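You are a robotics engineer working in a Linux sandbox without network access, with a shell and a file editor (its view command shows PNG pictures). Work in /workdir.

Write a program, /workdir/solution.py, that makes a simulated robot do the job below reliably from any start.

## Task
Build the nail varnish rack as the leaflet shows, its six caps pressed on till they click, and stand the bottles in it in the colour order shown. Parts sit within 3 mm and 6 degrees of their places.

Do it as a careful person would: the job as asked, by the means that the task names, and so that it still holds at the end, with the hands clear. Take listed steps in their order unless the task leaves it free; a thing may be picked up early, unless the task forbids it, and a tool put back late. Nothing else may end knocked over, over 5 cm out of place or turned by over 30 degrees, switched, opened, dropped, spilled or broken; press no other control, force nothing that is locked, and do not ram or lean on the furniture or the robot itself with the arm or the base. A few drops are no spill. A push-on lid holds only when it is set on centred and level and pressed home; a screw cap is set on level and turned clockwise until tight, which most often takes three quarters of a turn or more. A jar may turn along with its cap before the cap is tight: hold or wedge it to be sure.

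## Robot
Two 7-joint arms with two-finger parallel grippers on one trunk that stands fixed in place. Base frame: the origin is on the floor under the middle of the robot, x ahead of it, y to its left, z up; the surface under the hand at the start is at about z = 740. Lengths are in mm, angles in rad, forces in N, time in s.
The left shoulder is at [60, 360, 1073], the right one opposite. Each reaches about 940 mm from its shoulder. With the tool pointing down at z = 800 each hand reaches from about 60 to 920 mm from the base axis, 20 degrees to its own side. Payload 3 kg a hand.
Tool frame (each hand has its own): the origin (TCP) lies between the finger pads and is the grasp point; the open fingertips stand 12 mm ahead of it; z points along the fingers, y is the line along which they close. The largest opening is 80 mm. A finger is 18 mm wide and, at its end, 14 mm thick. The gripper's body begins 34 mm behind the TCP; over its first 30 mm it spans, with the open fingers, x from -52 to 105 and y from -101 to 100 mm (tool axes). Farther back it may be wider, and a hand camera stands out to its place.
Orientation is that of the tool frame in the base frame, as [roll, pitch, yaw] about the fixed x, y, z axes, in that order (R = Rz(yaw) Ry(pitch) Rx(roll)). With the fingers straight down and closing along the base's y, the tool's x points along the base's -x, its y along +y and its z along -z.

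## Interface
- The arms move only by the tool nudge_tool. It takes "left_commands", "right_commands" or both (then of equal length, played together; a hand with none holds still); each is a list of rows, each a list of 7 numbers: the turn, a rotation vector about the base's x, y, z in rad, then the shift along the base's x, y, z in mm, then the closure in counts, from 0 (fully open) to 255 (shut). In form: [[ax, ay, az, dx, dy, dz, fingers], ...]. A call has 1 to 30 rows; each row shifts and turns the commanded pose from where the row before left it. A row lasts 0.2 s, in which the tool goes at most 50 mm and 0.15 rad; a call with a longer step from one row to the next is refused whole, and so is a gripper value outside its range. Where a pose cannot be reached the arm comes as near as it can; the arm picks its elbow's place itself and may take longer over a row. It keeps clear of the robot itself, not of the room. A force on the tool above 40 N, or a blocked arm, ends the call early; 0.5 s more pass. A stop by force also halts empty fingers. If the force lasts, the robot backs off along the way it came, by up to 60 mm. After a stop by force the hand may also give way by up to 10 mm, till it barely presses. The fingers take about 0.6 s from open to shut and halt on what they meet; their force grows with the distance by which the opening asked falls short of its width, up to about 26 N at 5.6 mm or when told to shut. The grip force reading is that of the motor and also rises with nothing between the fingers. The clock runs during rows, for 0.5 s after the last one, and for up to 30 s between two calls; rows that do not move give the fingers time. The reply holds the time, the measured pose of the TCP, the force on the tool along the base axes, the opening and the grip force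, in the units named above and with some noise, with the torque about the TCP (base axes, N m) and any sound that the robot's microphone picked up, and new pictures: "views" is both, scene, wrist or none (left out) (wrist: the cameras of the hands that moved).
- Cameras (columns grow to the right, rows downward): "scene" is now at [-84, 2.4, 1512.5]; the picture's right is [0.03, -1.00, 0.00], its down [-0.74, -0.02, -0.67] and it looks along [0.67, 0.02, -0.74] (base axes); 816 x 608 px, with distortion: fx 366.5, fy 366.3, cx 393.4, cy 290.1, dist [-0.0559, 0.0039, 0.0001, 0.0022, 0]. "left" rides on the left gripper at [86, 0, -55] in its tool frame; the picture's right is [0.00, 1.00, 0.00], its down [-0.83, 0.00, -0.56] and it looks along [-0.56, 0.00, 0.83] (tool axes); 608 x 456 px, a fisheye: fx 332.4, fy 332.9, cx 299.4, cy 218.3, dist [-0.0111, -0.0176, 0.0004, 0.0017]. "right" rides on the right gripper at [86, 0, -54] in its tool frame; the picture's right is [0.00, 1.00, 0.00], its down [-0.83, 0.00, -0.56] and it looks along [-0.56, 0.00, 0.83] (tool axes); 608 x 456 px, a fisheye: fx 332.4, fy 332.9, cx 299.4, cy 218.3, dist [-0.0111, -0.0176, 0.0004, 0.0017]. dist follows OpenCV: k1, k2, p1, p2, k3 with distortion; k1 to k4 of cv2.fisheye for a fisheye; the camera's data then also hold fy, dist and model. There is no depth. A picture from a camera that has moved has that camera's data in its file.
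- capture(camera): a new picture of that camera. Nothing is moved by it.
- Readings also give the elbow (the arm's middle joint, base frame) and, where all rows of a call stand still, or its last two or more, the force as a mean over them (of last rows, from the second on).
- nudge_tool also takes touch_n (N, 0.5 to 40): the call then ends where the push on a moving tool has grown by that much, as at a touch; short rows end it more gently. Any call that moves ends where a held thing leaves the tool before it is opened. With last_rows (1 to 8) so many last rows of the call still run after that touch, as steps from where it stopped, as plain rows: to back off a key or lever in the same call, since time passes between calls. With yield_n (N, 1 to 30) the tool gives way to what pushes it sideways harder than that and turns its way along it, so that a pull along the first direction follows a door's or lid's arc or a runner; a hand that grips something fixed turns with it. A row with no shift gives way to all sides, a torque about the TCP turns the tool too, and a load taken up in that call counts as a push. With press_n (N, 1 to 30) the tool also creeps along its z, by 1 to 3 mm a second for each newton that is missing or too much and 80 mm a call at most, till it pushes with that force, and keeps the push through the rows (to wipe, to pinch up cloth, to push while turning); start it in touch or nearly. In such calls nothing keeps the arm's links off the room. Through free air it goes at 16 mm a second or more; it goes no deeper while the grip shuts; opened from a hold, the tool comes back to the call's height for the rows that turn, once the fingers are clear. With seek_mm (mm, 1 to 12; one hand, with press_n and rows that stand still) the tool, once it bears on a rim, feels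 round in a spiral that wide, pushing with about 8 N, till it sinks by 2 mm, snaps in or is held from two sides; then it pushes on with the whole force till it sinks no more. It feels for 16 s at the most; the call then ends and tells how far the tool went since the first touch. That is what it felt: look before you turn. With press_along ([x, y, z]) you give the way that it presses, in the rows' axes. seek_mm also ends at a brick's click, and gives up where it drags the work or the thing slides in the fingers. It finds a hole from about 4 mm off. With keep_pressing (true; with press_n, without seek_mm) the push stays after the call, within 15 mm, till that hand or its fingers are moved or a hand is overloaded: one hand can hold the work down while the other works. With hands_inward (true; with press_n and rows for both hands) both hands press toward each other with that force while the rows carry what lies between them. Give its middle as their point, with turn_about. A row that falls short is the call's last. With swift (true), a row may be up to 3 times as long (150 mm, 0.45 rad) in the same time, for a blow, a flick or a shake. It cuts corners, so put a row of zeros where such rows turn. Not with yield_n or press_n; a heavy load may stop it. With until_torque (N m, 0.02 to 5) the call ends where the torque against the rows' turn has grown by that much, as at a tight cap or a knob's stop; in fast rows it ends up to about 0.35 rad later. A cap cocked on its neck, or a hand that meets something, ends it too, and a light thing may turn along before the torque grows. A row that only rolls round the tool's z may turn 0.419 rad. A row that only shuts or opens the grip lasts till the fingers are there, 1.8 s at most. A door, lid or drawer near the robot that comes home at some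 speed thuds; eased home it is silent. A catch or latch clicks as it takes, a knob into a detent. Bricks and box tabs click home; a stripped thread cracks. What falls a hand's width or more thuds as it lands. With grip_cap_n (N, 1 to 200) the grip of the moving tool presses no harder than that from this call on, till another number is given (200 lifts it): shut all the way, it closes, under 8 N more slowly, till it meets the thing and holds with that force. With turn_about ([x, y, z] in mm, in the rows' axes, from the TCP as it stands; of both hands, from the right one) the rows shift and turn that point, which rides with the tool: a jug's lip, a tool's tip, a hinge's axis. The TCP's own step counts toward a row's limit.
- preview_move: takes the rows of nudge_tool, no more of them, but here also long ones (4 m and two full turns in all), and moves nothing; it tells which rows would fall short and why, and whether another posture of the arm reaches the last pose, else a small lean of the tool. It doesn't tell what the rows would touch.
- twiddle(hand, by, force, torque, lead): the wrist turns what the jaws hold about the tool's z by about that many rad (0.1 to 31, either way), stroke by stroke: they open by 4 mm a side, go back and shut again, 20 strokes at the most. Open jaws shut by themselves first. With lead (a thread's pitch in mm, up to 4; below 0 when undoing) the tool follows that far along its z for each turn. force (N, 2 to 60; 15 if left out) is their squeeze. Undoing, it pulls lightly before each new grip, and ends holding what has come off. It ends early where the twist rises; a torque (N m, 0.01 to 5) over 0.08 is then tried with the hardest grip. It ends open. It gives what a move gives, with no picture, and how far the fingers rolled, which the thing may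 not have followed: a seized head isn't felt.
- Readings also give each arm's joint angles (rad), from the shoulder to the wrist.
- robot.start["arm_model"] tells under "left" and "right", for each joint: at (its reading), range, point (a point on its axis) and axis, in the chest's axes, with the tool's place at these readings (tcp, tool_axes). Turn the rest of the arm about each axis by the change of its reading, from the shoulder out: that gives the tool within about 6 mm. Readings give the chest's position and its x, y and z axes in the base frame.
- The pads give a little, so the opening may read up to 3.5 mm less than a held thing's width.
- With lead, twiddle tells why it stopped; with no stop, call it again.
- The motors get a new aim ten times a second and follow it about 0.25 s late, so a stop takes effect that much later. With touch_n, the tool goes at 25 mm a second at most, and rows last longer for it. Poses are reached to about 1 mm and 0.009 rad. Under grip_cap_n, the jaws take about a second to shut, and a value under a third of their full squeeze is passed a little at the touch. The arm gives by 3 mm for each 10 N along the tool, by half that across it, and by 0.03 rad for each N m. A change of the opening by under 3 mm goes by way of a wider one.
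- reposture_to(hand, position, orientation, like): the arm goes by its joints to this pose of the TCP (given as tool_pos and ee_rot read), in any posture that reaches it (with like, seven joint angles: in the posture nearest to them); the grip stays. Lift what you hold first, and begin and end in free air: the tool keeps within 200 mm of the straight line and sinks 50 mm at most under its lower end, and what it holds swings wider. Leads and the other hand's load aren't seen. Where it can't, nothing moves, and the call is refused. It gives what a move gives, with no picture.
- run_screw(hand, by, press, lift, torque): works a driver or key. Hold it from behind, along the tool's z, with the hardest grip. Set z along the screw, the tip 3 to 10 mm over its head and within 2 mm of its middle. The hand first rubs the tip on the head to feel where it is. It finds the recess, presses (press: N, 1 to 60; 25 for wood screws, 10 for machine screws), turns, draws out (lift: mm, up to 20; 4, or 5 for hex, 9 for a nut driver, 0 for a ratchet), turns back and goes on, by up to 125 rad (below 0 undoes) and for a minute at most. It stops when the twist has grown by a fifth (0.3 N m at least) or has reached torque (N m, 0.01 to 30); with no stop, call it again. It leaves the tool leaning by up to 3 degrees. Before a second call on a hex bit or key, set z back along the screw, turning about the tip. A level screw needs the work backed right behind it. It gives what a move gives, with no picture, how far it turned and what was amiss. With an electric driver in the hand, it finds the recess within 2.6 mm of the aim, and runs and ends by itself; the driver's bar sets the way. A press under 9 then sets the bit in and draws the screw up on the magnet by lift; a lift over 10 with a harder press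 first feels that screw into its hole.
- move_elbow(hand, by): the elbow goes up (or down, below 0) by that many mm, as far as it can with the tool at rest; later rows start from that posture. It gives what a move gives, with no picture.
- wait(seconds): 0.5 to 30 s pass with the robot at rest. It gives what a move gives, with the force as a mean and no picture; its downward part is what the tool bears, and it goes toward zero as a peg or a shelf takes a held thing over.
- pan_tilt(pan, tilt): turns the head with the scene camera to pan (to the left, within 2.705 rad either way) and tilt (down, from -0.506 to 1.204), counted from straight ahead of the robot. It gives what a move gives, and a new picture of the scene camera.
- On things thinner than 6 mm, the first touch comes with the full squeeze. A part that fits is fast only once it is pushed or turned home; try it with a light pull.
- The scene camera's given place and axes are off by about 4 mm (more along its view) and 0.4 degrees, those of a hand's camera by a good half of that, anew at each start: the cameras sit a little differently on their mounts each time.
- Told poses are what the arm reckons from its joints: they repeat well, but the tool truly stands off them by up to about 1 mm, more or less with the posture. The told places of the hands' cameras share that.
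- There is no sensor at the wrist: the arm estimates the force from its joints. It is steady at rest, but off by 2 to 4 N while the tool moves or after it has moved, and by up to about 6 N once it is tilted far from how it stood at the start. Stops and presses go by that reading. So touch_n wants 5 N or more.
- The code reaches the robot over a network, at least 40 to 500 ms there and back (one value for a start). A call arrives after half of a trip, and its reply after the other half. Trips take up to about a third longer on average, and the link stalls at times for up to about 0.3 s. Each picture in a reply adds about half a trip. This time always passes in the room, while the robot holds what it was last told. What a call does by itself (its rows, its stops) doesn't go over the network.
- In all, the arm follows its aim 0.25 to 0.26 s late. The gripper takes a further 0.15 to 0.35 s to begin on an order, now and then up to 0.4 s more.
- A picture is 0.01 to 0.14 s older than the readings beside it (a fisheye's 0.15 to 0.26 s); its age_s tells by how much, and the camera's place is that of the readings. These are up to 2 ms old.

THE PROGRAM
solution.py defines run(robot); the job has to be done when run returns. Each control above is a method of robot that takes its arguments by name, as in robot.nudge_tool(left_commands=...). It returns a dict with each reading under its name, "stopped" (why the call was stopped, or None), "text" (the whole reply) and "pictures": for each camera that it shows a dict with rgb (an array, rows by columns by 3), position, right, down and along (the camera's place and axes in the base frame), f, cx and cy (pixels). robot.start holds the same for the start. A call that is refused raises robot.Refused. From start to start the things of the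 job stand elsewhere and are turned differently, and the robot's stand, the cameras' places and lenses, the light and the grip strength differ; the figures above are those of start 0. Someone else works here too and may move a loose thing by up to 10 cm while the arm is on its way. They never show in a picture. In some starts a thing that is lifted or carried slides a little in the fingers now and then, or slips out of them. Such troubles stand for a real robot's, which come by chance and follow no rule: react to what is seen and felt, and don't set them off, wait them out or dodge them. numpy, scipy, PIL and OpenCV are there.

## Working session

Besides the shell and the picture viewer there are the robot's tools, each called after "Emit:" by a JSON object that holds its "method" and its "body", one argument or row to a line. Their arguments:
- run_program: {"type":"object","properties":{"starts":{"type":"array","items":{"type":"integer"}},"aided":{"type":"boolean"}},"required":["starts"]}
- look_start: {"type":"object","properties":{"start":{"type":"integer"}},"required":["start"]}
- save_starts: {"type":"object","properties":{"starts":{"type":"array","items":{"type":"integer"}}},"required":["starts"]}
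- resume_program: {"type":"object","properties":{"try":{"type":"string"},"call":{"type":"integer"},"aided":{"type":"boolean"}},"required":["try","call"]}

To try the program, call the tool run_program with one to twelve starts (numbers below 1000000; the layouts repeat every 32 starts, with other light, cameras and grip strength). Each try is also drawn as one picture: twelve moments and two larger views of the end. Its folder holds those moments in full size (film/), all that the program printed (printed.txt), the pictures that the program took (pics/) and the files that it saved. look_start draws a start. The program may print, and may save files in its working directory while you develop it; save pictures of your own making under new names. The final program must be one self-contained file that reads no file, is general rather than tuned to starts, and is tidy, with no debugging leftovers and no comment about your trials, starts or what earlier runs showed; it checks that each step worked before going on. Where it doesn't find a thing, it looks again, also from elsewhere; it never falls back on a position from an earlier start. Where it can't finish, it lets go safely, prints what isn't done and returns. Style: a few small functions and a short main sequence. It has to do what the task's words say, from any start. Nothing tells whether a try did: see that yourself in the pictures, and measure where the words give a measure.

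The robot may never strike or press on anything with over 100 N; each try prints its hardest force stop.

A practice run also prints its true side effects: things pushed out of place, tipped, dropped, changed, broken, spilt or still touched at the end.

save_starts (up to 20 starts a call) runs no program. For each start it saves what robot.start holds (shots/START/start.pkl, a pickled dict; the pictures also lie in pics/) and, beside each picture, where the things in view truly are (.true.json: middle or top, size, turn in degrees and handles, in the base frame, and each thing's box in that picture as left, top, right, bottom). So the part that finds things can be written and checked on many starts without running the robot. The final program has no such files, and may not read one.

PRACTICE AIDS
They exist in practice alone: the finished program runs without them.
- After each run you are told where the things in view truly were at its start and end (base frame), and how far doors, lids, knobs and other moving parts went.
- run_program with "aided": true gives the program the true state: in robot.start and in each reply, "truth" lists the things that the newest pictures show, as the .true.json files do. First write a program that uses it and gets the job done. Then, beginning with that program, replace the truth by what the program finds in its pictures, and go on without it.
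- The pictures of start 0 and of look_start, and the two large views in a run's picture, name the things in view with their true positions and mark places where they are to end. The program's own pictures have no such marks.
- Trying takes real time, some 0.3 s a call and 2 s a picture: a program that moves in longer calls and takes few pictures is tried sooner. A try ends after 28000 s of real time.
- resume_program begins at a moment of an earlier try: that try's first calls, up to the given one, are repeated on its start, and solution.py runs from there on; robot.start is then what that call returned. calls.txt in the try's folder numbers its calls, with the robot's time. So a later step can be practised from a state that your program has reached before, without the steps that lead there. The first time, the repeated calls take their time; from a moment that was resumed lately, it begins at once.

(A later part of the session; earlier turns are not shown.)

```bash
cd /workdir && cat src/s1_shapes.py src/s2_vision.py
```

```text
"""Builds the nail varnish rack and stands the bottles in it in the leaflet's colour order.

Lengths are in mm and angles in rad. A pose is a 4 x 4 matrix in the robot's base frame. A thing's own
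frame lies in the middle of its foot, with x from the rack's front to its back, y to the left and z up.
"""
import collections
import contextlib
import copy
import functools
import itertools
from dataclasses import dataclass, field

import cv2
import numpy as np
from numpy.linalg import inv, norm
from scipy.spatial.transform import Rotation

DEG = np.pi / 180
UP = np.array([0.0, 0.0, 1.0])
TABLE_Z = 740.0
AHEAD = (650, 0)  # where the robot begins to look
HANDS = ("left", "right")

# The leaflet: rows from the lowest shelf up, each from left to right.
ROWS = (("red", "orange", "yellow"), ("green", "teal", "blue"), ("purple", "pink", "white"))
HUES = {"red": 358, "orange": 26, "gold": 43, "yellow": 50, "green": 112, "teal": 181, "blue": 226,
        "purple": 277, "pink": 330}
STEPS = ((-46, 26), (0, 54), (46, 82))  # a side's steps: middle and height
SLOTS = (88, -88)
WELLS = (48, 0, -48)
PLATE, SLOT_TOP, PIN, SHELF_TOP, WELL_FLOOR, MAT_TOP = 10, 22, 22, 13, 4, 6


# ---------------------------------------------------------------- poses

def shift(x=0.0, y=0.0, z=0.0):
    pose = np.eye(4)
    pose[:3, 3] = x, y, z
    return pose


def turn(x=0.0, y=0.0, z=0.0):
    pose = np.eye(4)
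    pose[:3, :3] = cv2.Rodrigues(np.array([x, y, z], float))[0]
    return pose


DOWN = turn(y=np.pi)  # the tool with its fingers down and its camera toward the robot


def carry(pose, points):
    return points @ pose[:3, :3].T + pose[:3, 3]


def heading(pose):
    return np.arctan2(pose[1, 0], pose[0, 0])


def rotation_between(a, b):
    return Rotation.from_matrix(b[:3, :3] @ a[:3, :3].T).as_rotvec()


def apart(a, b):
    """The distance and the angle in degrees between two poses."""
    return np.array([norm((b - a)[:3, 3]), norm(rotation_between(a, b)) / DEG])


def unit(vectors):
    return vectors / (norm(vectors, axis=-1, keepdims=True) + 1e-12)


def wrap(angle, middle=0.0):
    return (angle - middle + np.pi) % (2 * np.pi) - np.pi + middle


# ---------------------------------------------------------------- shapes

class Shape:
    """Boxes (x, y, half x, half y, foot, top), turned parts (x, y, [(z, radius), ...]) and the rims of
    holes (x, y, z, radius). `step` is the spacing of the points on its edges."""

    def __init__(self, boxes=(), turned=(), rims=(), step=4.0):
        self.boxes = [np.array([[x - a, y - b, foot], [x + a, y + b, top]], float) for x, y, a, b, foot, top in boxes]
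        self.turned = [(np.array([x, y, 0.0]), np.array(profile, float)) for x, y, profile in turned]
        self.step = step
        self.hulls = [np.array(list(itertools.product(*box.T))) for box in self.boxes]
        for axis, profile in self.turned:
            rings = [self.arc(axis, (z, r, 0), (z, r, 2 * np.pi))[:, :3] for z, r in profile]
            self.hulls += [np.vstack(pair) for pair in zip(rings, rings[1:])]
        self.corners = np.vstack(self.hulls)
        self.low, self.high = self.corners.min(0), self.corners.max(0)
        self.middle = (self.low + self.high) / 2
        self.radius = norm(self.corners - self.middle, axis=1).max()
        circles = [self.arc(np.array([x, y, 0.0]), (z, r, 0), (z, r, 2 * np.pi)) for x, y, z, r in rims]
        self.edges = np.vstack([np.zeros((0, 6)), *circles, *self.box_edges()])

    def spaced(self, a, b, length):
        count = max(1, round(length / self.step))
        return a + np.outer((np.arange(count) + 0.5) / count, np.subtract(b, a))

    def arc(self, axis, a, b):
        """Points and tangents on a turned surface between two places (z, radius, angle)."""
        dz, dr, da = np.subtract(b, a)
        z, r, angle = self.spaced(a, b, norm([dz, dr, da * a[1]])).T
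        c, s = np.cos(angle), np.sin(angle)
        return np.c_[axis + np.c_[r * c, r * s, z], unit(np.c_[dr * c - da * r * s, dr * s + da * r * c, dz + 0 * z])]

    def box_edges(self):
        """Points and tangents on the outer edges of the united boxes."""
        for corners in self.hulls[:len(self.boxes)]:
            for a, b in itertools.combinations(corners, 2):
                if np.count_nonzero(a != b) == 1:
                    points = self.spaced(a, b, norm(b - a))
                    around = np.array(list(itertools.product((-0.1, 0.1), repeat=3)))
                    points = points[self.holds(points[:, None] + around).sum(1) == 2]
                    yield np.c_[points, np.tile(unit(b - a), (len(points), 1))]

    def holds(self, points, margin=0.0):
        inside = np.zeros(points.shape[:-1], bool)
        for low, high in self.boxes:
            inside |= ((points > low - margin) & (points < high + margin)).all(-1)
        for axis, profile in self.turned:
            z = points[..., 2]
            near = norm((points - axis)[..., :2], axis=-1) < np.interp(z, *profile.T) + margin
            inside |= near & (z > profile[0, 0] - margin) & (z < profile[-1, 0] + margin)
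        return inside

    def crossed(self, points, eye):
        """Which of the lines from points to `eye` pass through the shape."""
        lines, crossed = eye - points + 1e-9, np.zeros(len(points), bool)
        for index, hull in enumerate(self.hulls):
            inset = 0.15 * (index < len(self.boxes))
            ends = (np.array([hull.min(0) + inset, hull.max(0) - inset])[:, None] - points) / lines
            enters, leaves = ends.min(0).max(1).clip(0), ends.max(0).min(1).clip(None, 1)
            hit = np.flatnonzero(enters < leaves)
            if not inset and len(hit):
                hit = hit[self.holds(points[hit] + np.linspace(enters[hit], leaves[hit], 12)[..., None] * lines[hit], -0.3).any(0)]
            crossed[hit] = True
        return crossed

    def outline(self, eye):
        """The edges, and the silhouette of the turned parts as seen from `eye`."""
        parts = [self.edges]
        for axis, profile in self.turned:
            x, y, z = eye - axis
            dz, dr = np.diff(profile, axis=0).T
            grazing = np.arccos(np.clip((profile[:-1, 1] + dr / dz * (z - profile[:-1, 0])) / (np.hypot(x, y) + 1e-9), -1, 1))
            angles = np.r_[np.pi * (z < profile[0, 0]), grazing, np.pi * (z > profile[-1, 0])]
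            path = np.c_[np.repeat(profile, 2, axis=0), np.repeat(angles, 2)[1:-1]]
            for a, b in zip(path, path[1:]):
                if abs(a[2] - b[2]) > 0.1 or (a[0] != b[0] and 0 < a[2] < np.pi):
                    for side in (1, -1):
                        parts.append(self.arc(axis, *(np.array([a, b]) * (1, 1, side) + (0, 0, np.arctan2(y, x)))))
        return np.vstack(parts)


def slot_walls(y):
    return [(0, y + dy, 73, 1.6, 5, SLOT_TOP) for dy in (-7.5, 7.5)] + [(x, y, 1.5, 9.05, 5, SLOT_TOP) for x in (-71.5, 71.5)]


SHAPES = {
    "mat": Shape([(0, 0, 150, 389.5, 0, MAT_TOP)], step=12),
    "leaflet": Shape([(0.2, 0, 0.2, 210, 0, 296), (-0.2, -132.5, 0.2, 46.5, 10, 78)], step=8),
    "base": Shape([(0, 0, 80, 108, 0, PLATE - 1), *slot_walls(SLOTS[0]), *slot_walls(SLOTS[1])], step=5),
    "side": Shape([(x, 0, 23, 4.9, 0, z) for x, z in STEPS],
                  [(x, 0, [(z, 3), (z + PIN - 1.5, 3), (z + PIN, 2)]) for x, z in STEPS], step=3),
    "shelf": Shape([(0, 0, 22, 103, 0, SHELF_TOP)], step=3.5,
                   rims=[(0, y, SHELF_TOP, 16.1) for y in WELLS] + [(0, y, SHELF_TOP, 3.75) for y in SLOTS]),
    "cap": Shape(turned=[(0, 0, [(0, 8), (11.6, 8), (14, 6)])], step=1,
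                 rims=[(0, 0, 0, 3.75), (0, 0, 0, 8), (0, 0, 11.6, 8), (0, 0, 14, 6)]),
    "bottle": Shape(turned=[(0, 0, [(0, 13.7), (1.5, 14.9), (32.5, 14.9), (39, 9.6), (73.5, 8.5), (75.6, 7.5)])],
                    rims=[(0, 0, 39, 9.6)], step=2.5),
}


@functools.cache
def hand_shape(gap):
    """The fingers and the palm, in the tool frame."""
    fingers = [(0, side * (gap / 2 + thick / 2), wide, thick / 2, foot, top) for side in (1, -1)
               for wide, thick, foot, top in ((9, 14, -8, 12.2), (10, 20, -16, -8), (10.5, 26.5, -34, -16))]
    return Shape(fingers + [(0, 0, 24, 102, -50, -34), (0, 0, 31, 102, -100, -50)], step=50)


@dataclass(eq=False)
class Thing:
    kind: str
    colour: str = ""
    pose: np.ndarray = None
    shape: Shape = None
    seat: np.ndarray = None  # its pose on the base, once it is a part of the rack
    views: list = field(default_factory=list)  # the last pictures that show it where it is

    def __post_init__(self):
        self.shape = self.shape or SHAPES[self.kind]

    def __str__(self):
        return f"{self.colour} {self.kind}".strip()

    def at(self, pose):
        return Thing(self.kind, self.colour, pose, self.shape)

    @property
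    def middle(self):
        return carry(self.pose, self.shape.middle)

    @property
    def points(self):
        return carry(self.pose, np.r_[self.shape.corners, self.shape.edges[:, :3]])

    def holds(self, points, margin=0.0):
        return self.shape.holds(carry(inv(self.pose), points), margin)


# Each part with its pose on the base, in the leaflet's order.
LEAFLET = ([Thing("side", "", shift(0, y, PLATE)) for y in SLOTS]
           + [Thing("shelf", "", shift(x, 0, PLATE + z)) for x, z in STEPS]
           + [Thing("cap", "gold", shift(x, y, PLATE + z + SHELF_TOP)) for x, z in STEPS for y in SLOTS]
           + [Thing("bottle", colour, shift(x, y, PLATE + z + WELL_FLOOR))
              for (x, z), row in zip(STEPS, ROWS) for y, colour in zip(WELLS, row)])


# ---------------------------------------------------------------- pictures

MOUNT = shift(86, 0, -54.3) @ turn(y=-34.35 * DEG) @ turn(z=90 * DEG)  # a hand camera in its tool frame


class View:
    """A picture with its camera's lens and pose, and the hand that is in the way."""

    def __init__(self, picture, pose=None, hand=None):
        if pose is None:
            pose = shift(*picture["position"])
            pose[:3, :3] = np.transpose([picture[axis] for axis in ("right", "down", "along")])
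        self.pose, self.hand, self.rgb = pose, hand, np.asarray(picture["rgb"], np.uint8)
        self.focal = np.array([picture["f"], picture.get("fy", picture["f"])])
        self.centre = np.array([picture["cx"], picture["cy"]])
        self.dist = np.r_[picture.get("dist", ()), np.zeros(5)]
        self.fisheye = picture.get("model") == "fisheye"

    @property
    def eye(self):
        return self.pose[:3, 3]

    def moved(self, pose):
        view = copy.copy(self)
        view.pose, view.hand = pose, None
        return view

    def pixels(self, points):
        q, k = (points - self.eye) @ self.pose[:3, :3], self.dist
        if self.fisheye:
            r = np.hypot(q[..., 0], q[..., 1]) + 1e-9
            angle = np.minimum(np.arctan2(r, q[..., 2]), 1.4)
            flat = q[..., :2] * (angle * np.polyval([*k[3::-1], 1], angle ** 2) / r)[..., None]
        else:
            flat = np.clip(q[..., :2] / np.maximum(q[..., 2:], 1), -1.6, 1.6)
            r2, skew = (flat ** 2).sum(-1, keepdims=True), k[[3, 2]]
            flat = flat * (np.polyval([k[4], k[1], k[0], 1], r2) + 2 * (flat @ skew)[..., None]) + r2 * skew
        return flat * self.focal + self.centre

    def shows(self, pixels):
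        inside = ((pixels > 3) & (pixels < np.array(self.rgb.shape[1::-1]) - 4)).all(-1)
        return inside & (norm(pixels - self.centre, axis=-1) < (self.focal[0] * 0.95 if self.fisheye else np.inf))

    def hidden(self, points, things):
        """Which points have one of the things between them and the camera."""
        rays, hidden = unit(self.eye - points), np.zeros(len(points), bool)
        for thing in [*things, *([self.hand] if self.hand else [])]:
            near = np.flatnonzero(~hidden & (norm(np.cross(thing.middle - points, rays), axis=1) < thing.shape.radius))
            hidden[near] = thing.shape.crossed(carry(inv(thing.pose), points[near] + rays[near]), carry(inv(thing.pose), self.eye))
        return hidden

    def outline(self, things, others):
        """The points and tangents of the things' edges that this view shows."""
        points, tangents = [], []
        for thing in things:
            edges = thing.shape.outline(carry(inv(thing.pose), self.eye))
            points.append(carry(thing.pose, edges[:, :3]))
            tangents.append(edges[:, 3:] @ thing.pose[:3, :3].T)
        points, tangents = np.vstack(points), np.vstack(tangents)
        keep = self.shows(self.pixels(points)) & (norm(np.cross(unit(points - self.eye), tangents), axis=1) > 0.3)
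        keep[keep] = ~self.hidden(points[keep], [*things, *others])
        return points[keep], tangents[keep]

    def likeness(self, colour):
        """How much each pixel looks like the colour, from 0 to 1."""
        rgb = cv2.GaussianBlur(np.float32(self.rgb), (0, 0), 0.7) + 1
        grey = rgb[::4, ::4].reshape(-1, 3)
        grey = grey[(grey.min(1) > 0.72 * grey.max(1)) & (grey.max(1) > 40)]
        hue, saturation, value = cv2.split(cv2.cvtColor(rgb / np.median(grey, axis=0), cv2.COLOR_RGB2HSV))
        if colour == "black":
            return ramp(value, 0.45, 0.25) * ramp(value * saturation, 0.2, 0.1)
        if colour == "white":
            return ramp(value, 0.35, 0.9) * ramp(saturation, 0.3, 0.15)
        near = ramp(abs((hue - HUES[colour] + 180) % 360 - 180), *((11, 5) if 20 < HUES[colour] < 60 else (18, 10)))
        vivid = ramp(saturation, 0.25, 0.4) if colour == "pink" else ramp(saturation, 0.55, 0.75)
        return near * np.maximum(vivid * ramp(value * saturation, 0.14, 0.3), ramp(value * saturation, 0.6, 0.8))

    def free_of(self, things):
        """A mask of the pixels that show neither the things nor the hand."""
        grid = np.indices(self.rgb.shape[1::-1]).T
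        mask = np.ascontiguousarray(self.shows(grid), np.uint8)
        for thing in [*things, *([self.hand] if self.hand else [])]:
            for hull in thing.shape.hulls:
                if thing.shape.boxes and len(hull) == 8:
                    faces = [np.linspace(hull[face], hull[np.roll(face, -1)], 8, axis=1).reshape(-1, 3) for face in BOX_FACES]
                else:
                    faces = [hull[cv2.convexHull(np.float32(self.pixels(carry(thing.pose, hull))), returnPoints=False)[:, 0]]]
                for face in faces:
                    cv2.fillPoly(mask, [np.int32(self.pixels(carry(thing.pose, face)).round())], 0)
        return np.float32(cv2.erode(mask, np.ones((5, 5))))


RING = np.array([turn(z=angle * DEG)[:3, 1] for angle in range(0, 360, 30)])
BOX_FACES = np.array([[0, 1, 3, 2], [4, 5, 7, 6], [0, 1, 5, 4], [2, 3, 7, 6], [0, 2, 6, 4], [1, 3, 7, 5]])
LIGHT = np.float32(np.linspace(0, 1, 256) ** 2.2)  # blurred edges keep their place only in linear light
CONTRASTS = np.float32([[0.33, 0.34, 0.33], [1.2, -1.2, 0], [0.7, 0.7, -1.4]])  # brightness and two of colour


def ramp(values, nothing, full):
    return np.clip((values - nothing) / (full - nothing), 0, 1)


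def sample(image, pixels):
    return cv2.remap(image, np.float32(pixels), None, cv2.INTER_LINEAR, borderMode=cv2.BORDER_REPLICATE)


# ---------------------------------------------------------------- fitting shapes to the edges in pictures

FINE = 0.5  # px between the samples across an edge


def edge_profiles(view, things, others, frame, spread):
    """For each edge point in sight: how it moves across its edge with the pose, and the contrast there."""
    points, tangents = view.outline(things, others)
    if len(points) < 4:
        return None
    pixels = view.pixels(points)
    along = unit(view.pixels(points + 0.1 * tangents) - pixels)
    across = along[:, ::-1] * (1, -1)
    axes = frame[:3, :3].T
    motions = [*axes, *(np.cross(axis, points - frame[:3, 3]) for axis in axes)]
    slopes = np.transpose([((view.pixels(points + 1e-3 * m) - pixels) * across).sum(1) * 1e3 for m in motions]) * spread
    line = pixels[:, None] + np.arange(-62, 63)[:, None] * FINE * across[:, None]
    image = cv2.LUT(view.rgb, LIGHT)
    light = np.mean([sample(image, line + d * along[:, None]) for d in (-1.5, 0, 1.5)], axis=0)
    colours, level = light @ CONTRASTS.T, cv2.dilate(light.max(-1), np.ones((1, 17)))[:, 2:-2] + 0.005
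    return slopes, 50 * norm(colours[:, 4:] + colours[:, 3:-1] - colours[:, 1:-3] - colours[:, :-4], axis=-1) / level ** 0.55


def likeliest_move(slopes, contrast, offset):
    """A random search for the move that lays the most points on edges."""
    strength = contrast / (contrast + 6)
    strength = np.float32(strength * contrast / (cv2.dilate(contrast, np.ones((1, 9))) + 1e-6))
    random, best = np.random.default_rng(0), np.zeros(6)
    rows, reach = np.arange(len(slopes))[::1 + len(slopes) // 500], np.median(norm(slopes, axis=1))
    for blur in (0.3, 0.2, 0.15, 0.1, 0.07, 0.05, 0.03, 0.02):
        soft = cv2.GaussianBlur(strength, (0, 1), max(1.0, blur * reach / FINE))
        sizes = np.where(random.random((800, 6)) < 0.2 + 2 * blur, 1.6, 3 * blur) * np.linspace(0, 1, 800)[:, None] ** 0.5
        moves = best + sizes * random.standard_normal(sizes.shape)
        columns = np.clip(np.rint(moves @ slopes[rows].T / FINE).astype(int) + soft.shape[1] // 2, 0, soft.shape[1] - 1)
        best = moves[np.argmax(soft[rows, columns].mean(1) * (1 - 0.008 * ((moves + offset) ** 2).sum(1)))]
    return best


def nearest_edges(contrast, expected):
    """The place (px) and strength (0 to 1) of the best edge near each expected place."""
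    before, here, after = contrast[:, :-2], contrast[:, 1:-1], contrast[:, 2:]
    between = 0.5 * (after - before) / np.maximum(2 * here - before - after, 1e-3)
    places = (np.arange(here.shape[1]) - here.shape[1] // 2 + np.clip(between, -0.5, 0.5)) * FINE
    strength = (here >= before) * (here > after) * here ** 2 / (here ** 2 + 16)
    best = np.arange(len(here)), np.argmax(strength * np.exp(-((places - expected[:, None]) / 2.5) ** 2), axis=1)
    return places[best], strength[best]


def fit(things, views, others, spread, frame=None):
    """Fits things, as one rigid body, to pictures. `spread` tells how far they may be off along and about the
    axes of `frame`. Gives the move that corrects their poses and the share of their edges that was found."""
    frame = shift(*things[0].middle) if frame is None else frame
    spread = np.array(spread) * (1, 1, 1, DEG, DEG, DEG)
    offset, move, share = np.zeros(6), np.eye(4), 0.0
    for searching in (True, True, False):
        moved = [thing.at(move @ thing.pose) for thing in things]
        profiles = [p for p in (edge_profiles(view, moved, others, frame, spread) for view in views) if p]
        if not profiles:
            return move, 0.0
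        slopes, contrast = (np.vstack(part) for part in zip(*profiles))
        step = likeliest_move(slopes, contrast, offset) if searching else np.zeros(6)
        for _ in range(6):
            places, strength = nearest_edges(contrast, slopes @ step)
            weights = strength / (1 + ((places - slopes @ step) / 1.2) ** 2) ** 2
            step = np.linalg.solve((slopes.T * weights) @ slopes + np.eye(6), slopes.T @ (weights * places) - offset)
        offset, share = offset + step, weights.sum() / (len(weights) + 4)
        move = frame @ shift(*(offset * spread)[:3]) @ turn(*(offset * spread)[3:]) @ inv(frame)
    return move, share


def hole_seen(view, thing):
    """1 where a cap's hole faces the camera and shows dark, -1 where it ought to and doesn't, else 0."""
    if thing.kind != "cap" or thing.pose[:3, 2] @ unit(view.eye - thing.middle) > -0.35:
        return 0
    inner, outer = np.median(sample(view.rgb[..., 1], view.pixels(carry(thing.pose, np.array([1.5 * RING, 5.8 * RING])))), axis=1)
    return 1 if inner < 0.7 * outer else -1


def refit(things, views, others, spread, frame=None, guesses=()):
    """Moves things to where the pictures show them, trying further guesses at the pose of the first one too.
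    Gives the share of their edges that was found."""
    others, fitted = [other for other in others if other not in things], []
    for pose in (things[0].pose, *guesses):
        jump = pose @ inv(things[0].pose)
        move, share = fit([thing.at(jump @ thing.pose) for thing in things], views, others, spread, frame)
        merit = share + 0.015 * (not fitted) + 0.08 * sum(hole_seen(view, things[0].at(move @ pose)) for view in views[:1])
        fitted.append((merit, share, move @ jump))
    _, share, move = max(fitted, key=lambda result: result[0])
    for thing in things:
        thing.pose = move @ thing.pose
    return share


PAD_CORNERS = ((8.7, 1.5, 10.0), (8.7, 9.4, 10.2), (10.5, 8.4, -5.6), (8.7, 7.55, -5.9), (-6.5, 7.15, -6.2), (-8, 0.8, -5.3))


def pad_edges(gap):
    """The outline of the two black finger pads, as a thing in the tool frame."""
    shape = Shape([(0, 0, 0.1, 0.1, 0, 0.1)], step=0.7)
    shape.edges = np.zeros((0, 6))
    for side in (1, -1):
        corners = (np.array(PAD_CORNERS) + (0, gap / 2, 0)) * (1, side, 1)
        for a, b in zip(corners, corners[1:]):
            points = shape.spaced(a, b, norm(b - a))[1:-1]
            shape.edges = np.r_[shape.edges, np.c_[points, np.tile(unit(b - a), (len(points), 1))]]
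    return Thing("pads", pose=np.eye(4), shape=shape)


def camera_mount(views):
    """Where a hand's camera truly sits, from how it sees the pads of the open fingers."""
    fitted = []
    for y, z in itertools.product((-2.5, 0, 2.5), (-4, 0, 4)):
        guess = MOUNT @ shift(0, y, z)
        move, share = fit([pad_edges(80)], [view.moved(guess) for view in views], [], (2, 2, 2, 0.01, 0.01, 0.05), guess)
        fitted.append((share, inv(move) @ guess))
    return max(fitted, key=lambda pair: pair[0])[1]
```

```bash
cd /workdir && cat src/s3_find.py src/s4_plan.py
```

```text
# ---------------------------------------------------------------- finding things

CELL = 3.0  # of the maps of the table
FOUND, SURE = 0.42, 0.62  # the shares of a thing's edges that show it to be there, and that leave no doubt
LEANING = (4, 4, 6, 7, 7, 5)  # how far the pose of a thing may be off that leans on something


def resting(kind, *rotation):
    """The pose of a turned thing that rests with its middle over the origin."""
    shape, pose = SHAPES[kind], turn(*rotation)
    return shift(*-carry(pose, shape.middle)[:2], -carry(pose, shape.corners)[:, 2].min()) @ pose


RESTS = {kind: [resting(kind)] for kind in SHAPES}
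RESTS["bottle"] += [resting("bottle", 0, np.pi / 2)]
RESTS["cap"] += [resting("cap", 0, np.pi / 2), resting("cap", 0, np.pi)]
RESTS["side"] += [resting("side", np.pi / 2), resting("side", -np.pi / 2)]
CAP_TUMBLES = [shift(z=7) @ turn(*turn(z=way * DEG)[:3, 0] * tilt * DEG) @ shift(z=-7)
               for tilt, way in [*itertools.product((45, 90, 135), range(0, 360, 45)), (180, 0)]]


def ground(floors, points):
    """The height under points of the table, or of the flat things that lie on it there."""
    z = np.full(points.shape[:-1], TABLE_Z)
    for floor in floors:
        local = carry(turn(z=-heading(floor.pose)), points - floor.pose[:3, 3])
        for low, high in floor.shape.boxes:
            z = np.maximum(z, (floor.pose[2, 3] + high[2]) * ((local > low) & (local < high))[..., :2].all(-1))
    return z


def slack(mat, thing):
    """How far a thing's pose may be off; across the mat's edge it may lean too."""
    leaning = np.ptp(ground([mat], thing.points + 3 * unit(thing.points - thing.middle))) > 0
    return (3, 3, 3, 3, 3, 4) if leaning else (3, 3, 0.3, 0.1, 0.1, 4)


def levelled(thing):
    """The thing's pose; a round thing's is spun so that its y is level."""
    pose = thing.pose
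    spin = np.arctan2(-pose[2, 1], -pose[2, 0]) if abs(pose[2, 2]) < 0.99 else -heading(pose)
    return pose @ turn(z=spin) if thing.colour else pose


def settled(mat, thing):
    """The pose of a thing once it has fallen into the nearest way of resting."""
    pose = levelled(thing)
    rest = max(RESTS[thing.kind], key=lambda rest: rest[2, :3] @ pose[2, :3])
    up = pose[:3, :3] @ rest[2, :3]
    level = turn(*unit(np.cross(up, UP)) * np.arccos(min(up[2], 1))) @ pose @ inv(rest)
    return shift(*thing.middle[:2], ground([mat], thing.middle)) @ turn(z=heading(level)) @ rest @ inv(pose) @ thing.pose


def best_views(views, things, others):
    """The nearest of the pictures that show a good part of the things."""
    others, shape = [other for other in others if other not in things], things[0].shape
    views = sorted(views, key=lambda view: norm(view.eye - things[0].middle))
    return list(itertools.islice((view for view in views if len(view.outline(things, others)[0]) * shape.step > 3.5 * shape.radius), 4))


def has_its_colour(thing):
    body = carry(thing.pose, 0.7 * thing.shape.high[0] * RING + 0.4 * thing.shape.high * UP)[None]
    return not thing.colour or np.mean([sample(view.likeness(thing.colour), view.pixels(body)) for view in thing.views]) > 0.25


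def unsink(thing):
    """Draws a thing that was fitted too far away, into the table, back along the line of sight."""
    ray = thing.views[0].eye - thing.middle
    thing.pose = shift(*ray / ray[2] * max(0, TABLE_Z - 1 - thing.points[:, 2].min())) @ thing.pose


def locate(things, views, others, mat):
    """Fits things to the best of the pictures. Gives the share of their edges that was found, less if they lean."""
    first = things[0]
    first.views = best_views(views, things, others)
    if not first.views or not has_its_colour(first):
        return 0.0
    share, unleaned = refit(things, first.views, others, slack(mat, first)), first.pose
    if 0.2 < share < FOUND + 0.1 and len(things) == 1:
        refit(things, first.views[:3], others, LEANING, guesses=first.pose @ CAP_TUMBLES if first.kind == "cap" else ())
        unsink(first)
        leaning = refit(things, first.views, others, (2, 2, 0.2, 1, 1, 1)) - 0.05
        share, first.pose = max((share, unleaned), (leaning, first.pose), key=lambda pair: pair[0])
    return share


class Search:
    """Looks for things on the table and on some floors, in those parts of pictures that nothing known explains."""

    def __init__(self, views, known, floors, low, high):
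        self.views, self.known, self.floors = views, list(known), floors
        self.masks = [view.free_of([thing for thing in known if thing not in floors]) for view in views]
        self.grid = np.dstack(np.meshgrid(*(np.arange(a, b, CELL) for a, b in zip(low, high)), 0.0, indexing="ij"))
        self.grid[..., 2] = ground(floors, self.grid)
        self.places, self.colours = {}, {}

    def claim(self, things):
        self.known += things
        self.masks = [mask * view.free_of(things) for mask, view in zip(self.masks, self.views)]

    def chart(self, what, height):
        """A map of a colour at a height, or of the edges there as complex numbers that tell their direction."""
        if height not in self.places:
            self.places[height] = [np.float32(view.pixels(self.grid + height * UP)) for view in self.views]
        if what not in self.colours:
            self.colours = {key: images for key, images in self.colours.items() if key == "black"}
            self.colours[what] = [np.float32(view.rgb) @ CONTRASTS.T if what == "edges" else view.likeness(what) for view in self.views]
        total, weights = 0, 0.7  # what few pictures show counts for less
        for view, mask, places, image in zip(self.views, self.masks, self.places[height], self.colours[what]):
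            flat, rays = sample(image, places), np.float32(view.eye - self.grid - height * UP)
            if what == "edges":
                flat = ((cv2.Sobel(flat, -1, 0, 1) + 1j * cv2.Sobel(flat, -1, 1, 0)) ** 2).sum(-1)
                flat = -flat / (abs(flat) + 40 ** 2)
            weight = sample(mask, places) / (1 + ((rays[..., 0] ** 2 + rays[..., 1] ** 2) / rays[..., 2] ** 2) ** 2)
            total, weights = total + weight * flat, weights + weight
        return total / weights

    def peaks(self, marks, rest, step, count):
        """The poses, with their scores, in which a resting thing's marks (map, points, values) match best."""
        best, headings = np.full(self.grid.shape[:2], -1.0), np.zeros(self.grid.shape[:2])
        for angle in np.arange(0, 360, step) * DEG:
            score = 0
            for chart, points, values in marks:
                cells = np.rint(carry(turn(z=angle), points)[:, :2] / CELL).astype(int)
                size = abs(cells).max() + 3
                kernel = np.zeros((2 * size + 1,) * 2, complex)
                np.add.at(kernel, tuple(cells.T + size), values * (np.exp(2j * angle) if np.iscomplexobj(chart) else 1))
                for part in (np.real, np.imag)[:1 + np.iscomplexobj(chart)]:
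                    soft = cv2.GaussianBlur(np.float32(part(kernel)), (0, 0), 1)
                    score += cv2.filter2D(np.float32(part(chart)), -1, soft, borderType=cv2.BORDER_CONSTANT)
            headings[score > best], best = angle, np.maximum(best, score)
        for _ in range(count):
            cell = np.unravel_index(np.argmax(best), best.shape)
            yield best[cell], shift(*self.grid[cell]) @ turn(z=headings[cell]) @ rest
            best[norm(self.grid - self.grid[cell], axis=-1) < 14] = -1

    def by_edges(self, things, count):
        """Scored guesses at the pose of the first of some things that rest over the origin."""
        above = View({"rgb": np.zeros((99, 99, 3)), "f": 100, "cx": 50, "cy": 50}, shift(z=1e4) @ turn(x=np.pi))
        points, tangents = above.outline(things, [])
        levels, keep, marks = (points[:, 2] + 4) // 28, points[:, 2] > 3, []
        for level in np.unique(levels[keep]):
            here = keep & (levels == level)
            if here.sum() > 8:
                directions = (tangents[here, 0] + 1j * tangents[here, 1]) ** 2
                marks.append((self.chart("edges", np.median(points[here, 2]).round()), points[here], directions / keep.sum()))
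        return list(self.peaks(marks, things[0].pose, 5, count))

    def by_colours(self, thing, count):
        """Scored guesses at the pose of a cap or bottle. White doesn't stand out from the table."""
        marks, standing = [], thing.pose[2, 2] > 0.9
        around = RING if standing else RING[::6]
        patches = [(thing.colour, 12, 15), (thing.colour, 24, 15), ("black", 48, 8), ("black", 66, 8)]
        patches = patches if thing.kind == "bottle" else [(thing.colour, 7, 8)]
        for what, z, radius in patches:
            middle, values = carry(thing.pose, z * UP), (0.3, 0) if what == "white" else (1, -1)
            marks.append((self.chart(what, middle[2].round()), middle + np.vstack([0.4 * radius * around, (radius + 12) * around]),
                          np.repeat(values, len(around)) / len(around) / len(patches)))
        return list(self.peaks(marks, thing.pose, 360 if standing else 15, count))

    def guesses(self, kind, colour):
        things = [Thing(kind, colour, rest) for rest in RESTS[kind][:1 if kind == "cap" else None]]
        scored = [guess for thing in things for guess in (self.by_colours(thing, 15) if colour else self.by_edges([thing], 20))]
        yield from (pose for score, pose in sorted(scored, key=lambda guess: -guess[0]) if score > 0.12)

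    def taken(self, thing):
        return any(other.holds(thing.middle, -3 if other in self.floors else 5) or norm(other.middle - thing.middle) < 12
                   for other in self.known)

    def candidates(self, kind, colour, hints):
        """Things fitted to the pictures. The worse one fits, the more other guesses are tried before it is believed.
        A cap is so small that its colour tells more than its edges."""
        shares, (least, sure) = {}, (0.35, 0.35) if kind == "cap" else (FOUND, SURE)
        for tried, pose in enumerate(itertools.chain(hints, self.guesses(kind, colour), [None] * 40)):
            thing = Thing(kind, colour, pose)
            if pose is not None and not self.taken(thing):
                shares[thing] = locate([thing], self.views, self.known, self.floors[0])
            for thing in sorted(shares, key=shares.get, reverse=True):
                if shares[thing] > least + (sure - least) * 0.9 ** tried:
                    del shares[thing]
                    yield thing

    def find(self, kind, colour, hints):
        for thing in self.candidates(kind, colour, hints):
            if not self.taken(thing):
                self.claim([thing])
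                yield thing

    def find_rack(self, rack):
        """Moves the base, with what is built on it, to where it is seen; tells whether it is."""
        guesses = [pose for _, pose in self.by_edges([part.at(part.seat) for part in rack], 4)]
        refit(rack, self.views, self.known, (3, 3, 3, 1, 1, 4), guesses=guesses)
        if len(rack) == 1:
            rack[0].pose = rack[0].pose @ turn(z=np.pi * (rack[0].pose[0, 0] < 0))
        return locate(rack, self.views, self.known, self.floors[0]) > FOUND


def find_mat(views):
    mat = Thing("mat", pose=np.eye(4))
    mat.pose, *guesses = (pose @ turn(z=np.pi * (pose[0, 0] < 0))
                          for _, pose in Search(views, [], [], (400, -600), (1000, 650)).by_edges([mat], 8))
    return mat if refit([mat], views, [], (4, 4, 0.02, 0.002, 0.002, 2), guesses=guesses) > 0.36 else None


def find_leaflet(views, mat):
    """The leaflet leans behind the mat's left half."""
    leaflet = Thing("leaflet", pose=mat.pose @ shift(180, 350, 5) @ turn(y=0.5))
    refit([leaflet], best_views(views, [leaflet], [])[:3], [], (8, 12, 0.5, 0.1, 0.3, 2),
          guesses=[leaflet.pose @ shift(y=y) for y in range(-100, 100, 25) if y])
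    return leaflet
# ---------------------------------------------------------------- planning

SHOULDERS = {"left": np.array([60.0, 360, 1073]), "right": np.array([60.0, -360, 1073])}
UPPER_ARM, FOREARM = 326.6, 392.8
PARKS = {hand: shift(380, SHOULDERS[hand][1], 1080) @ DOWN for hand in HANDS}
PLAY = 12  # by how much the jaws open wider than what they take
HANDLING = 3.0  # the cost of one pick and place


def corner(a, b, opposite):
    return np.arccos(np.minimum((a ** 2 + b ** 2 - opposite ** 2) / (2 * a * b), 1))


def posture(hand, poses):
    """For tool poses, with the elbow up: the middles of the balls that cover the wrist and forearm, rough joint
    angles (counted as on the right arm), and the strain on the arm, which is infinite where it can't reach."""
    shoulder, x, z = SHOULDERS[hand], poses[:, :3, 0], poses[:, :3, 2]
    flange = poses[:, :3, 3] - 207 * z
    forearm, square = unit((flange - shoulder) * (1, 1, 0)), 1
    for _ in range(3):
        axis = unit(np.cross(z, forearm))
        link = np.cross(axis, z)
        wrist = flange - 88 * link
        stretch, out = norm(wrist - shoulder, axis=1), unit((wrist - shoulder) * (1, 1, 0))
        drop = np.arcsin((shoulder - wrist)[:, 2] / stretch)
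        slope = (drop + corner(stretch, FOREARM, UPPER_ARM))[:, None]
        forearm = out * np.cos(slope - 0.15) - UP * np.sin(slope - 0.15)
        square = np.minimum(square, (axis * np.cross(out, UP)).sum(1))
    to_elbow = UP * np.sin(slope) - out * np.cos(slope)
    balls = np.stack([flange + 55 * z, flange, wrist - 70 * axis, wrist, wrist + 70 * axis,
                      wrist + 100 * to_elbow, wrist + 200 * to_elbow], 1)
    to_other_hand = norm(balls[..., :2] - PARKS[hand][:2, 3] * (1, -1), axis=-1).min(1)
    easy = -np.sign(shoulder[1]) * np.pi / 4
    roll = wrap(np.arctan2((x * axis).sum(1), -(x * link).sum(1)), easy)
    lean, twist = drop - corner(stretch, UPPER_ARM, FOREARM) + 1.315, -np.sign(axis[:, 2]) * np.arccos(square.clip(-1, 1))
    joints = np.c_[np.arctan2(out[:, 1], out[:, 0]), lean, 0 * lean, slope[:, 0] - lean + 1.782, twist,
                   np.arccos((z * forearm).sum(1).clip(-1, 1)) - 0.362, -roll]
    strains = np.array([ramp(stretch, 685, 718), ramp(stretch, 712, 718), ramp(stretch, 320, 300), ramp(square, 0.7, 0.3),
                        ramp(abs(roll - easy), 2.3, 2.65), ramp(to_other_hand, 330, 210)])
    return balls, joints, np.where(strains.max(0) < 1, 1.5 * strains.sum(0) + 0.03 * roll ** 2, np.inf)


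@functools.cache
def hand_points(gap):
    """Points on the surface of the hand, of its camera and of what stands out at its back."""
    extras = Shape([(79, 0, 20, 23, -90, -44), (83, 0, 24, 23, -90, -56), (-42, 0, 10, 100, -56, -42)], step=50)
    points = []
    for low, high in hand_shape(gap).boxes + extras.boxes:
        box = np.array(list(itertools.product(*(np.linspace(a, b, int((b - a) / 8) + 2) for a, b in zip(low, high)))))
        points.append(box[((box == low) & (1, 1, 0) | (box == high)).any(1)])
    return np.float32(np.vstack(points))


BALL = np.float32([turn(z=2.4 * i)[:3, :3] @ turn(y=1.5 * (i / 60) ** 0.5)[:3, 2] * -58 for i in range(60)])


def world_hulls(things):
    return [carry(thing.pose, hull) for thing in things for hull in thing.shape.hulls]


def room_hulls(mat, leaflet, rail_poses):
    """The mat, the walls, the shirts, the table's edge, the leaflet and the low rails that the sides stand in."""
    walls = Shape([(670, 0, 300, 1500, 0, 900), (0, -945, 900, 300, 0, 900), (0, 950, 500, 300, 0, 60),
                   (-510, 0, 100, 900, 0, 8)], step=500)
    rails = Shape([(0, 0, 48, 10, 0, 8)], step=50)
    board = [carry(leaflet.pose, np.array([[0, y, z] for y in (-212, 212) for z in (up, up + 4)])) for up in range(0, 300, 4)]
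    return (world_hulls([mat, Thing("walls", pose=mat.pose, shape=walls), *(Thing("rails", "", pose, rails) for pose in rail_poses)])
            + [np.r_[strip, strip + (200, 0, 0)] for strip in board])


class Terrain:
    """Height maps of what the hand has to keep off, widened by a small, a middling and a large margin."""

    ORIGIN = np.array([0, -1000])

    def __init__(self, hulls):
        self.maps = np.zeros((3, 1200, 2000), np.int16)
        for hull in sorted(hulls, key=lambda hull: hull[:, 2].max()):
            outline = cv2.convexHull(np.int32((hull[:, :2] - self.ORIGIN).round())[:, ::-1].copy())
            top = round(hull[:, 2].max() - TABLE_Z)
            for heights, margin in zip(self.maps, (2, 5, 10)):
                cv2.fillConvexPoly(heights, outline, top)
                cv2.polylines(heights, [outline], True, top, 2 * margin if top > MAT_TOP + 1 else 2)

    def headroom(self, points):
        """How high each set of points is above each map."""
        cells = np.clip(np.int32(points[..., :2] - self.ORIGIN + 0.5), 0, np.array(self.maps.shape[1:]) - 1)
        cells = cells[..., 0] * self.maps.shape[2] + cells[..., 1]
        return np.array([(points[..., 2] - heights.take(cells)).min(-1) for heights in self.maps]) - TABLE_Z

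    def hand_room(self, hand, poses, gap, load=np.zeros((0, 3))):
        poses = np.float32(poses)
        points = np.float32(np.r_[hand_points(round(gap)), load]) @ poses[:, :3, :3].transpose(0, 2, 1) + poses[:, None, :3, 3]
        arm = (posture(hand, poses)[0][:, :, None] + BALL).reshape(len(poses), -1, 3)
        return np.minimum(self.headroom(points), self.headroom(arm)[2])

    def admits(self, hand, pose, gap, leeway):
        nearer = shift(*leeway * unit(SHOULDERS[hand] - pose[:3, 3])) @ pose
        return np.isfinite(posture(hand, nearer[None])[2][0]) and self.hand_room(hand, pose[None], gap)[0, 0] > -leeway

    def cost(self, hand, poses, gap):
        """How awkward tool poses are; infinite where the arm can't reach or would touch something."""
        cost = posture(hand, poses)[2] + (np.arccos(np.minimum(-poses[:, 2, 2], 1)) / 0.55) ** 2
        reached = np.isfinite(cost)
        if reached.any():
            room = self.hand_room(hand, poses[reached], gap)
            cost[reached] += np.select(room < 0.7, (np.inf, 3, 0.8))
        return cost

    def free_spots(self, mat, radius, count):
        """Level places with room around them, best those that both hands reach with ease."""
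        room = cv2.distanceTransform(np.uint8(self.maps[0] <= MAT_TOP + 1), cv2.DIST_L2, 3)
        spots = np.array(list(itertools.product(range(int(mat.pose[0, 3]) - 330, 720, 10), range(-400, 401, 10), [0])))
        around = spots[:, None] + (radius + 12) * np.array([[1, 1, 0], [1, -1, 0], [-1, 1, 0], [-1, -1, 0]])
        room = room[tuple((spots[:, :2] - self.ORIGIN).T)] - radius
        score = np.minimum(room, 100) - 0.2 * norm(spots - (480, 0, 0), axis=1)
        score[(room < 12) | (np.ptp(ground([mat], around), axis=1) > 0) & (radius < 100)] = -np.inf
        for _ in range(count):
            spot = spots[np.argmax(score)]
            if np.isfinite(score.max()):
                yield shift(*spot[:2], ground([mat], spot))
            score[norm(spots - spot, axis=1) < 130] = -np.inf


def grasps(points, width, tilts, aheads=(0,), turns=(np.eye(4),), play=PLAY, cost=0.0):
    """Tool poses in a thing's frame, each with the width between the jaws, their opening and a cost."""
    return [(shift(*point) @ turned @ DOWN @ turn(y=tilt * DEG) @ shift(z=-ahead), width, width + play,
             cost + 0.03 * norm(np.subtract(point, points[0])) + 0.04 * (ahead - aheads[0]) ** 2)
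            for point, turned, ahead in itertools.product(points, turns, aheads) for tilt in {*tilts, *np.negative(tilts)}]


ACROSS, ENDWISE = (turn(z=np.pi / 2), turn(z=-np.pi / 2)), (turn(x=np.pi / 2), turn(x=-np.pi / 2))
ASKEW = [turn(y=np.pi / 2) @ turn(z=i * np.pi / 8) for i in range(16) if i % 4]
GRASPS = {
    "side": grasps([(33, 0, 76)], 10, (0, 10, 20, 30), (4,), (np.eye(4), turn(z=np.pi)))
    + grasps([(46, 0, 68)], 46, (45, 50, 70, 90, 110), (9.5, 13, 16), ACROSS, play=6, cost=4),
    "shelf": grasps([(0, y, 6.5) for y in (0, -24, 24, -48, 48)], 44, (0, 10, 20, 30), (7.5, 10, 12), ACROSS[:1])
    + grasps([(0, 24, 8.5), (0, -24, 8.5)], 21, (0,), (9.5,), cost=2.5),
    "cap": grasps([(0, 0, 7)], 16, (0, 10, 20, 30, 40, 50, 60, 75, 90, 105, 120, 135, 150, 165, 180), (7, 9.5, 12, 13.5))
    + grasps([(0, 0, 7)], 16, (0, 20, 75, 90, 105, 160, 180), (15.5,), cost=4) + grasps([(0, 0, 7)], 14, (0,), (7, 11, 14), ENDWISE, cost=1)
    + grasps([(0, 0, 7)], 18, (22,), (12, 15), ASKEW, play=10, cost=10),
    "bottle": grasps([(0, 0, 57)], 18, (0, 10, 20, 30, 45, 55, 70, 90), (0, 8)) + grasps([(0, 0, 67)], 17.5, (40, 50), (7, 10), cost=3.5)
    + grasps([(0, 0, 17)], 30, (45, 60, 75, 90, 105, 120, 130), (2, 7), cost=0.2) + grasps([(0, 0, 38)], 76, (0,), (2, 9), ENDWISE, play=4, cost=8),
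}
SYMMETRY = {"side": 1, "shelf": 2, "cap": 24, "bottle": 24}


def grasp_costs(terrain, kind, pose):
    """For each hand and grasp, the least cost of holding a thing in a pose, and the tool's pose for that."""
    holds, _, gaps, extras = (np.array(part) for part in zip(*GRASPS[kind]))
    tools = np.array([pose @ turn(z=2 * np.pi * i / SYMMETRY[kind]) @ holds for i in range(SYMMETRY[kind])])
    costs = np.full((len(HANDS), *tools.shape[:2]), np.inf)
    for cost, hand in zip(costs, HANDS):
        for gap in set(gaps):
            usable = (tools[..., 2, 2] < -0.6) & (abs(tools[..., 2, 1]) < 0.22) & (gaps == gap)
            cost[usable] = terrain.cost(hand, tools[usable], gap) + 20 * tools[usable][:, 2, 1] ** 2
    return costs.min(1) + extras / 2, tools[costs.argmin(1), np.arange(len(holds))]


@dataclass
class Transfer:
    hand: str
    width: float
    gap: float
    grasp: np.ndarray  # the tool in the thing's frame
    target: np.ndarray  # the thing's pose afterwards
    final: bool
    cost: float


def plan(terrain, mat, thing, goals, relays, shunned):
    """The first pick and place of the easiest way to one of the goals, with changes of grip at relays.
    Tool poses like the shunned ones cost more."""
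    poses = [levelled(thing), *goals, *relays]
    costs, tools = (np.array(part) for part in zip(*(grasp_costs(terrain, thing.kind, pose) for pose in poses)))
    for tool in shunned:
        costs += 3 * np.exp(-(norm((tools - tool)[..., :3, :] / (0.5, 0.5, 0.5, 30), axis=(-2, -1)) ** 2))
    rests = [0] + [np.argmin(norm(poses - settled(mat, thing.at(pose)), axis=(1, 2))) for pose in poses[1:]]
    pairs = costs[rests, None] + costs + HANDLING
    steps, remaining = pairs.min((2, 3)), np.r_[np.inf, np.zeros(len(goals)), np.full(len(relays), np.inf)]
    for _ in range(4):
        remaining[1:] = np.minimum(remaining, (steps + remaining).min(1))[1:]
    stop = np.argmin(steps[0] + remaining)
    if np.isinf(steps[0, stop] + remaining[stop]):
        return None
    hand, index = np.unravel_index(np.argmin(pairs[0, stop]), costs.shape[1:])
    grasp = inv(thing.pose) @ tools[0, hand, index]
    return Transfer(HANDS[hand], *GRASPS[thing.kind][index][1:3], grasp, tools[stop, hand, index] @ inv(grasp),
                    stop <= len(goals), steps[0, stop] + remaining[stop])


def relay_poses(kind, spots, upright=False):
    """Poses in which a thing can be put down. A cap that is let go leaning a little falls into place."""
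    rests = RESTS[kind][:1 if upright else None]
    rests = rests + [resting(kind, 0, tilt * DEG) for tilt in (18, 105) if kind == "cap" and not upright]
    turns = [1 if SYMMETRY[kind] > 2 and abs(rest[2, 2]) > 0.99 else 8 for rest in rests]
    return [spot @ turn(z=2 * np.pi * i / count) @ rest for spot in spots for rest, count in zip(rests, turns) for i in range(count)]


def site_cost(mat, base):
    """How ill the base stands for building on it: rocking on the mat's edge, or far from the shoulders."""
    seats = carry(base.pose, np.array([part.pose[:3, 3] for part in LEAFLET]))
    inside, outside = ((abs(carry(inv(mat.pose), points)) - mat.shape.high)[:, :2].max(1)
                       for points in (0.7 * seats + 0.3 * base.middle, base.points))
    reach = np.min([norm((seats - shoulder)[:, :2], axis=1) for shoulder in SHOULDERS.values()], axis=0).max()
    return 25 * ramp(max(-inside.max(), outside.min()), 15, -15) + 0.3 * max(reach - 800, 0)


def push_paths(mat, base, direction, distance):
    """The tool's paths for pushing the base along one of its axes with open fingers: along x at the plate's
    trailing edge, along y at the wall of the leading slot."""
    wall, lift = (79, 17) if direction[1] else (-80, 2)
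    frame = shift(*base.middle[:2]) @ turn(z=heading(base.pose) + np.arctan2(direction[1], direction[0]))
    for aside, spin, tilt in itertools.product((0, 20, -20), (0, 180), (0, 15, -15, 30, -30)):
        tool = turn(z=spin * DEG) @ DOWN @ turn(y=tilt * DEG)
        tips = carry(tool, np.array(list(itertools.product((-9, 9), (-54, 54), (-2, 12.2)))))
        spots = [frame @ shift(wall - 12 - tips[:, 0].max() + ahead, aside) for ahead in range(0, distance + 11, 10)]
        yield np.array([shift(z=ground([mat], carry(spot, tips[:, None] + 15 * RING)).max() + lift - tips[:, 2].min()) @ spot @ tool
                        for spot in spots])


def sweep(hand, start, goal, step):
    """Tool poses on the straight way from start to goal, rolling the way that the wrist can."""
    ends = []
    for pose, roll in zip((start, goal), -posture(hand, np.array([start, goal]))[1][:, 6]):
        lean = unit(np.cross(pose[:3, 2], UP)) * np.arccos(min(-pose[2, 2], 1))
        x, y, _ = pose[:3, 3] - SHOULDERS[hand]
        ends.append(np.r_[pose[:3, 3], lean, wrap(heading(turn(*-lean) @ pose @ DOWN), np.arctan2(y, x) + roll)])
    way = ends[1] - ends[0]
    count = int(max(norm(way[:3]) / step, (3 * norm(way[3:6]) + abs(way[6])) / 0.14)) + 1
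    return [shift(*at[:3]) @ turn(*at[3:6]) @ turn(z=at[6]) @ DOWN for at in np.linspace(*ends, count + 1)[1:]]


def raised(pose, z):
    return shift(z=max(0, z - pose[2, 3])) @ pose


def route(terrain, hand, start, goal, gap, load):
    """The bends of the lowest clear way from above the start to above the goal."""
    routes = []
    for detour in (0, 80, 160):
        bends = [shift(*detour * unit((np.array([450, 0, 0]) - pose[:3, 3]) * (1, 1, 0))) @ pose for pose in (start, goal) if detour]
        bends = [start, *bends, goal]
        poses = np.array([start] + [pose for a, b in zip(bends, bends[1:]) for pose in sweep(hand, a, b, 12)])
        z = (poses[:, 2, 3] - terrain.hand_room(hand, poses, gap, load)[2]).max() + 25
        routes.append((max(z, min(start[2, 3], goal[2, 3])) + detour, [raised(pose, min(z, 1100)) for pose in bends]))
    return min(routes, key=lambda pair: pair[0])[1]
```

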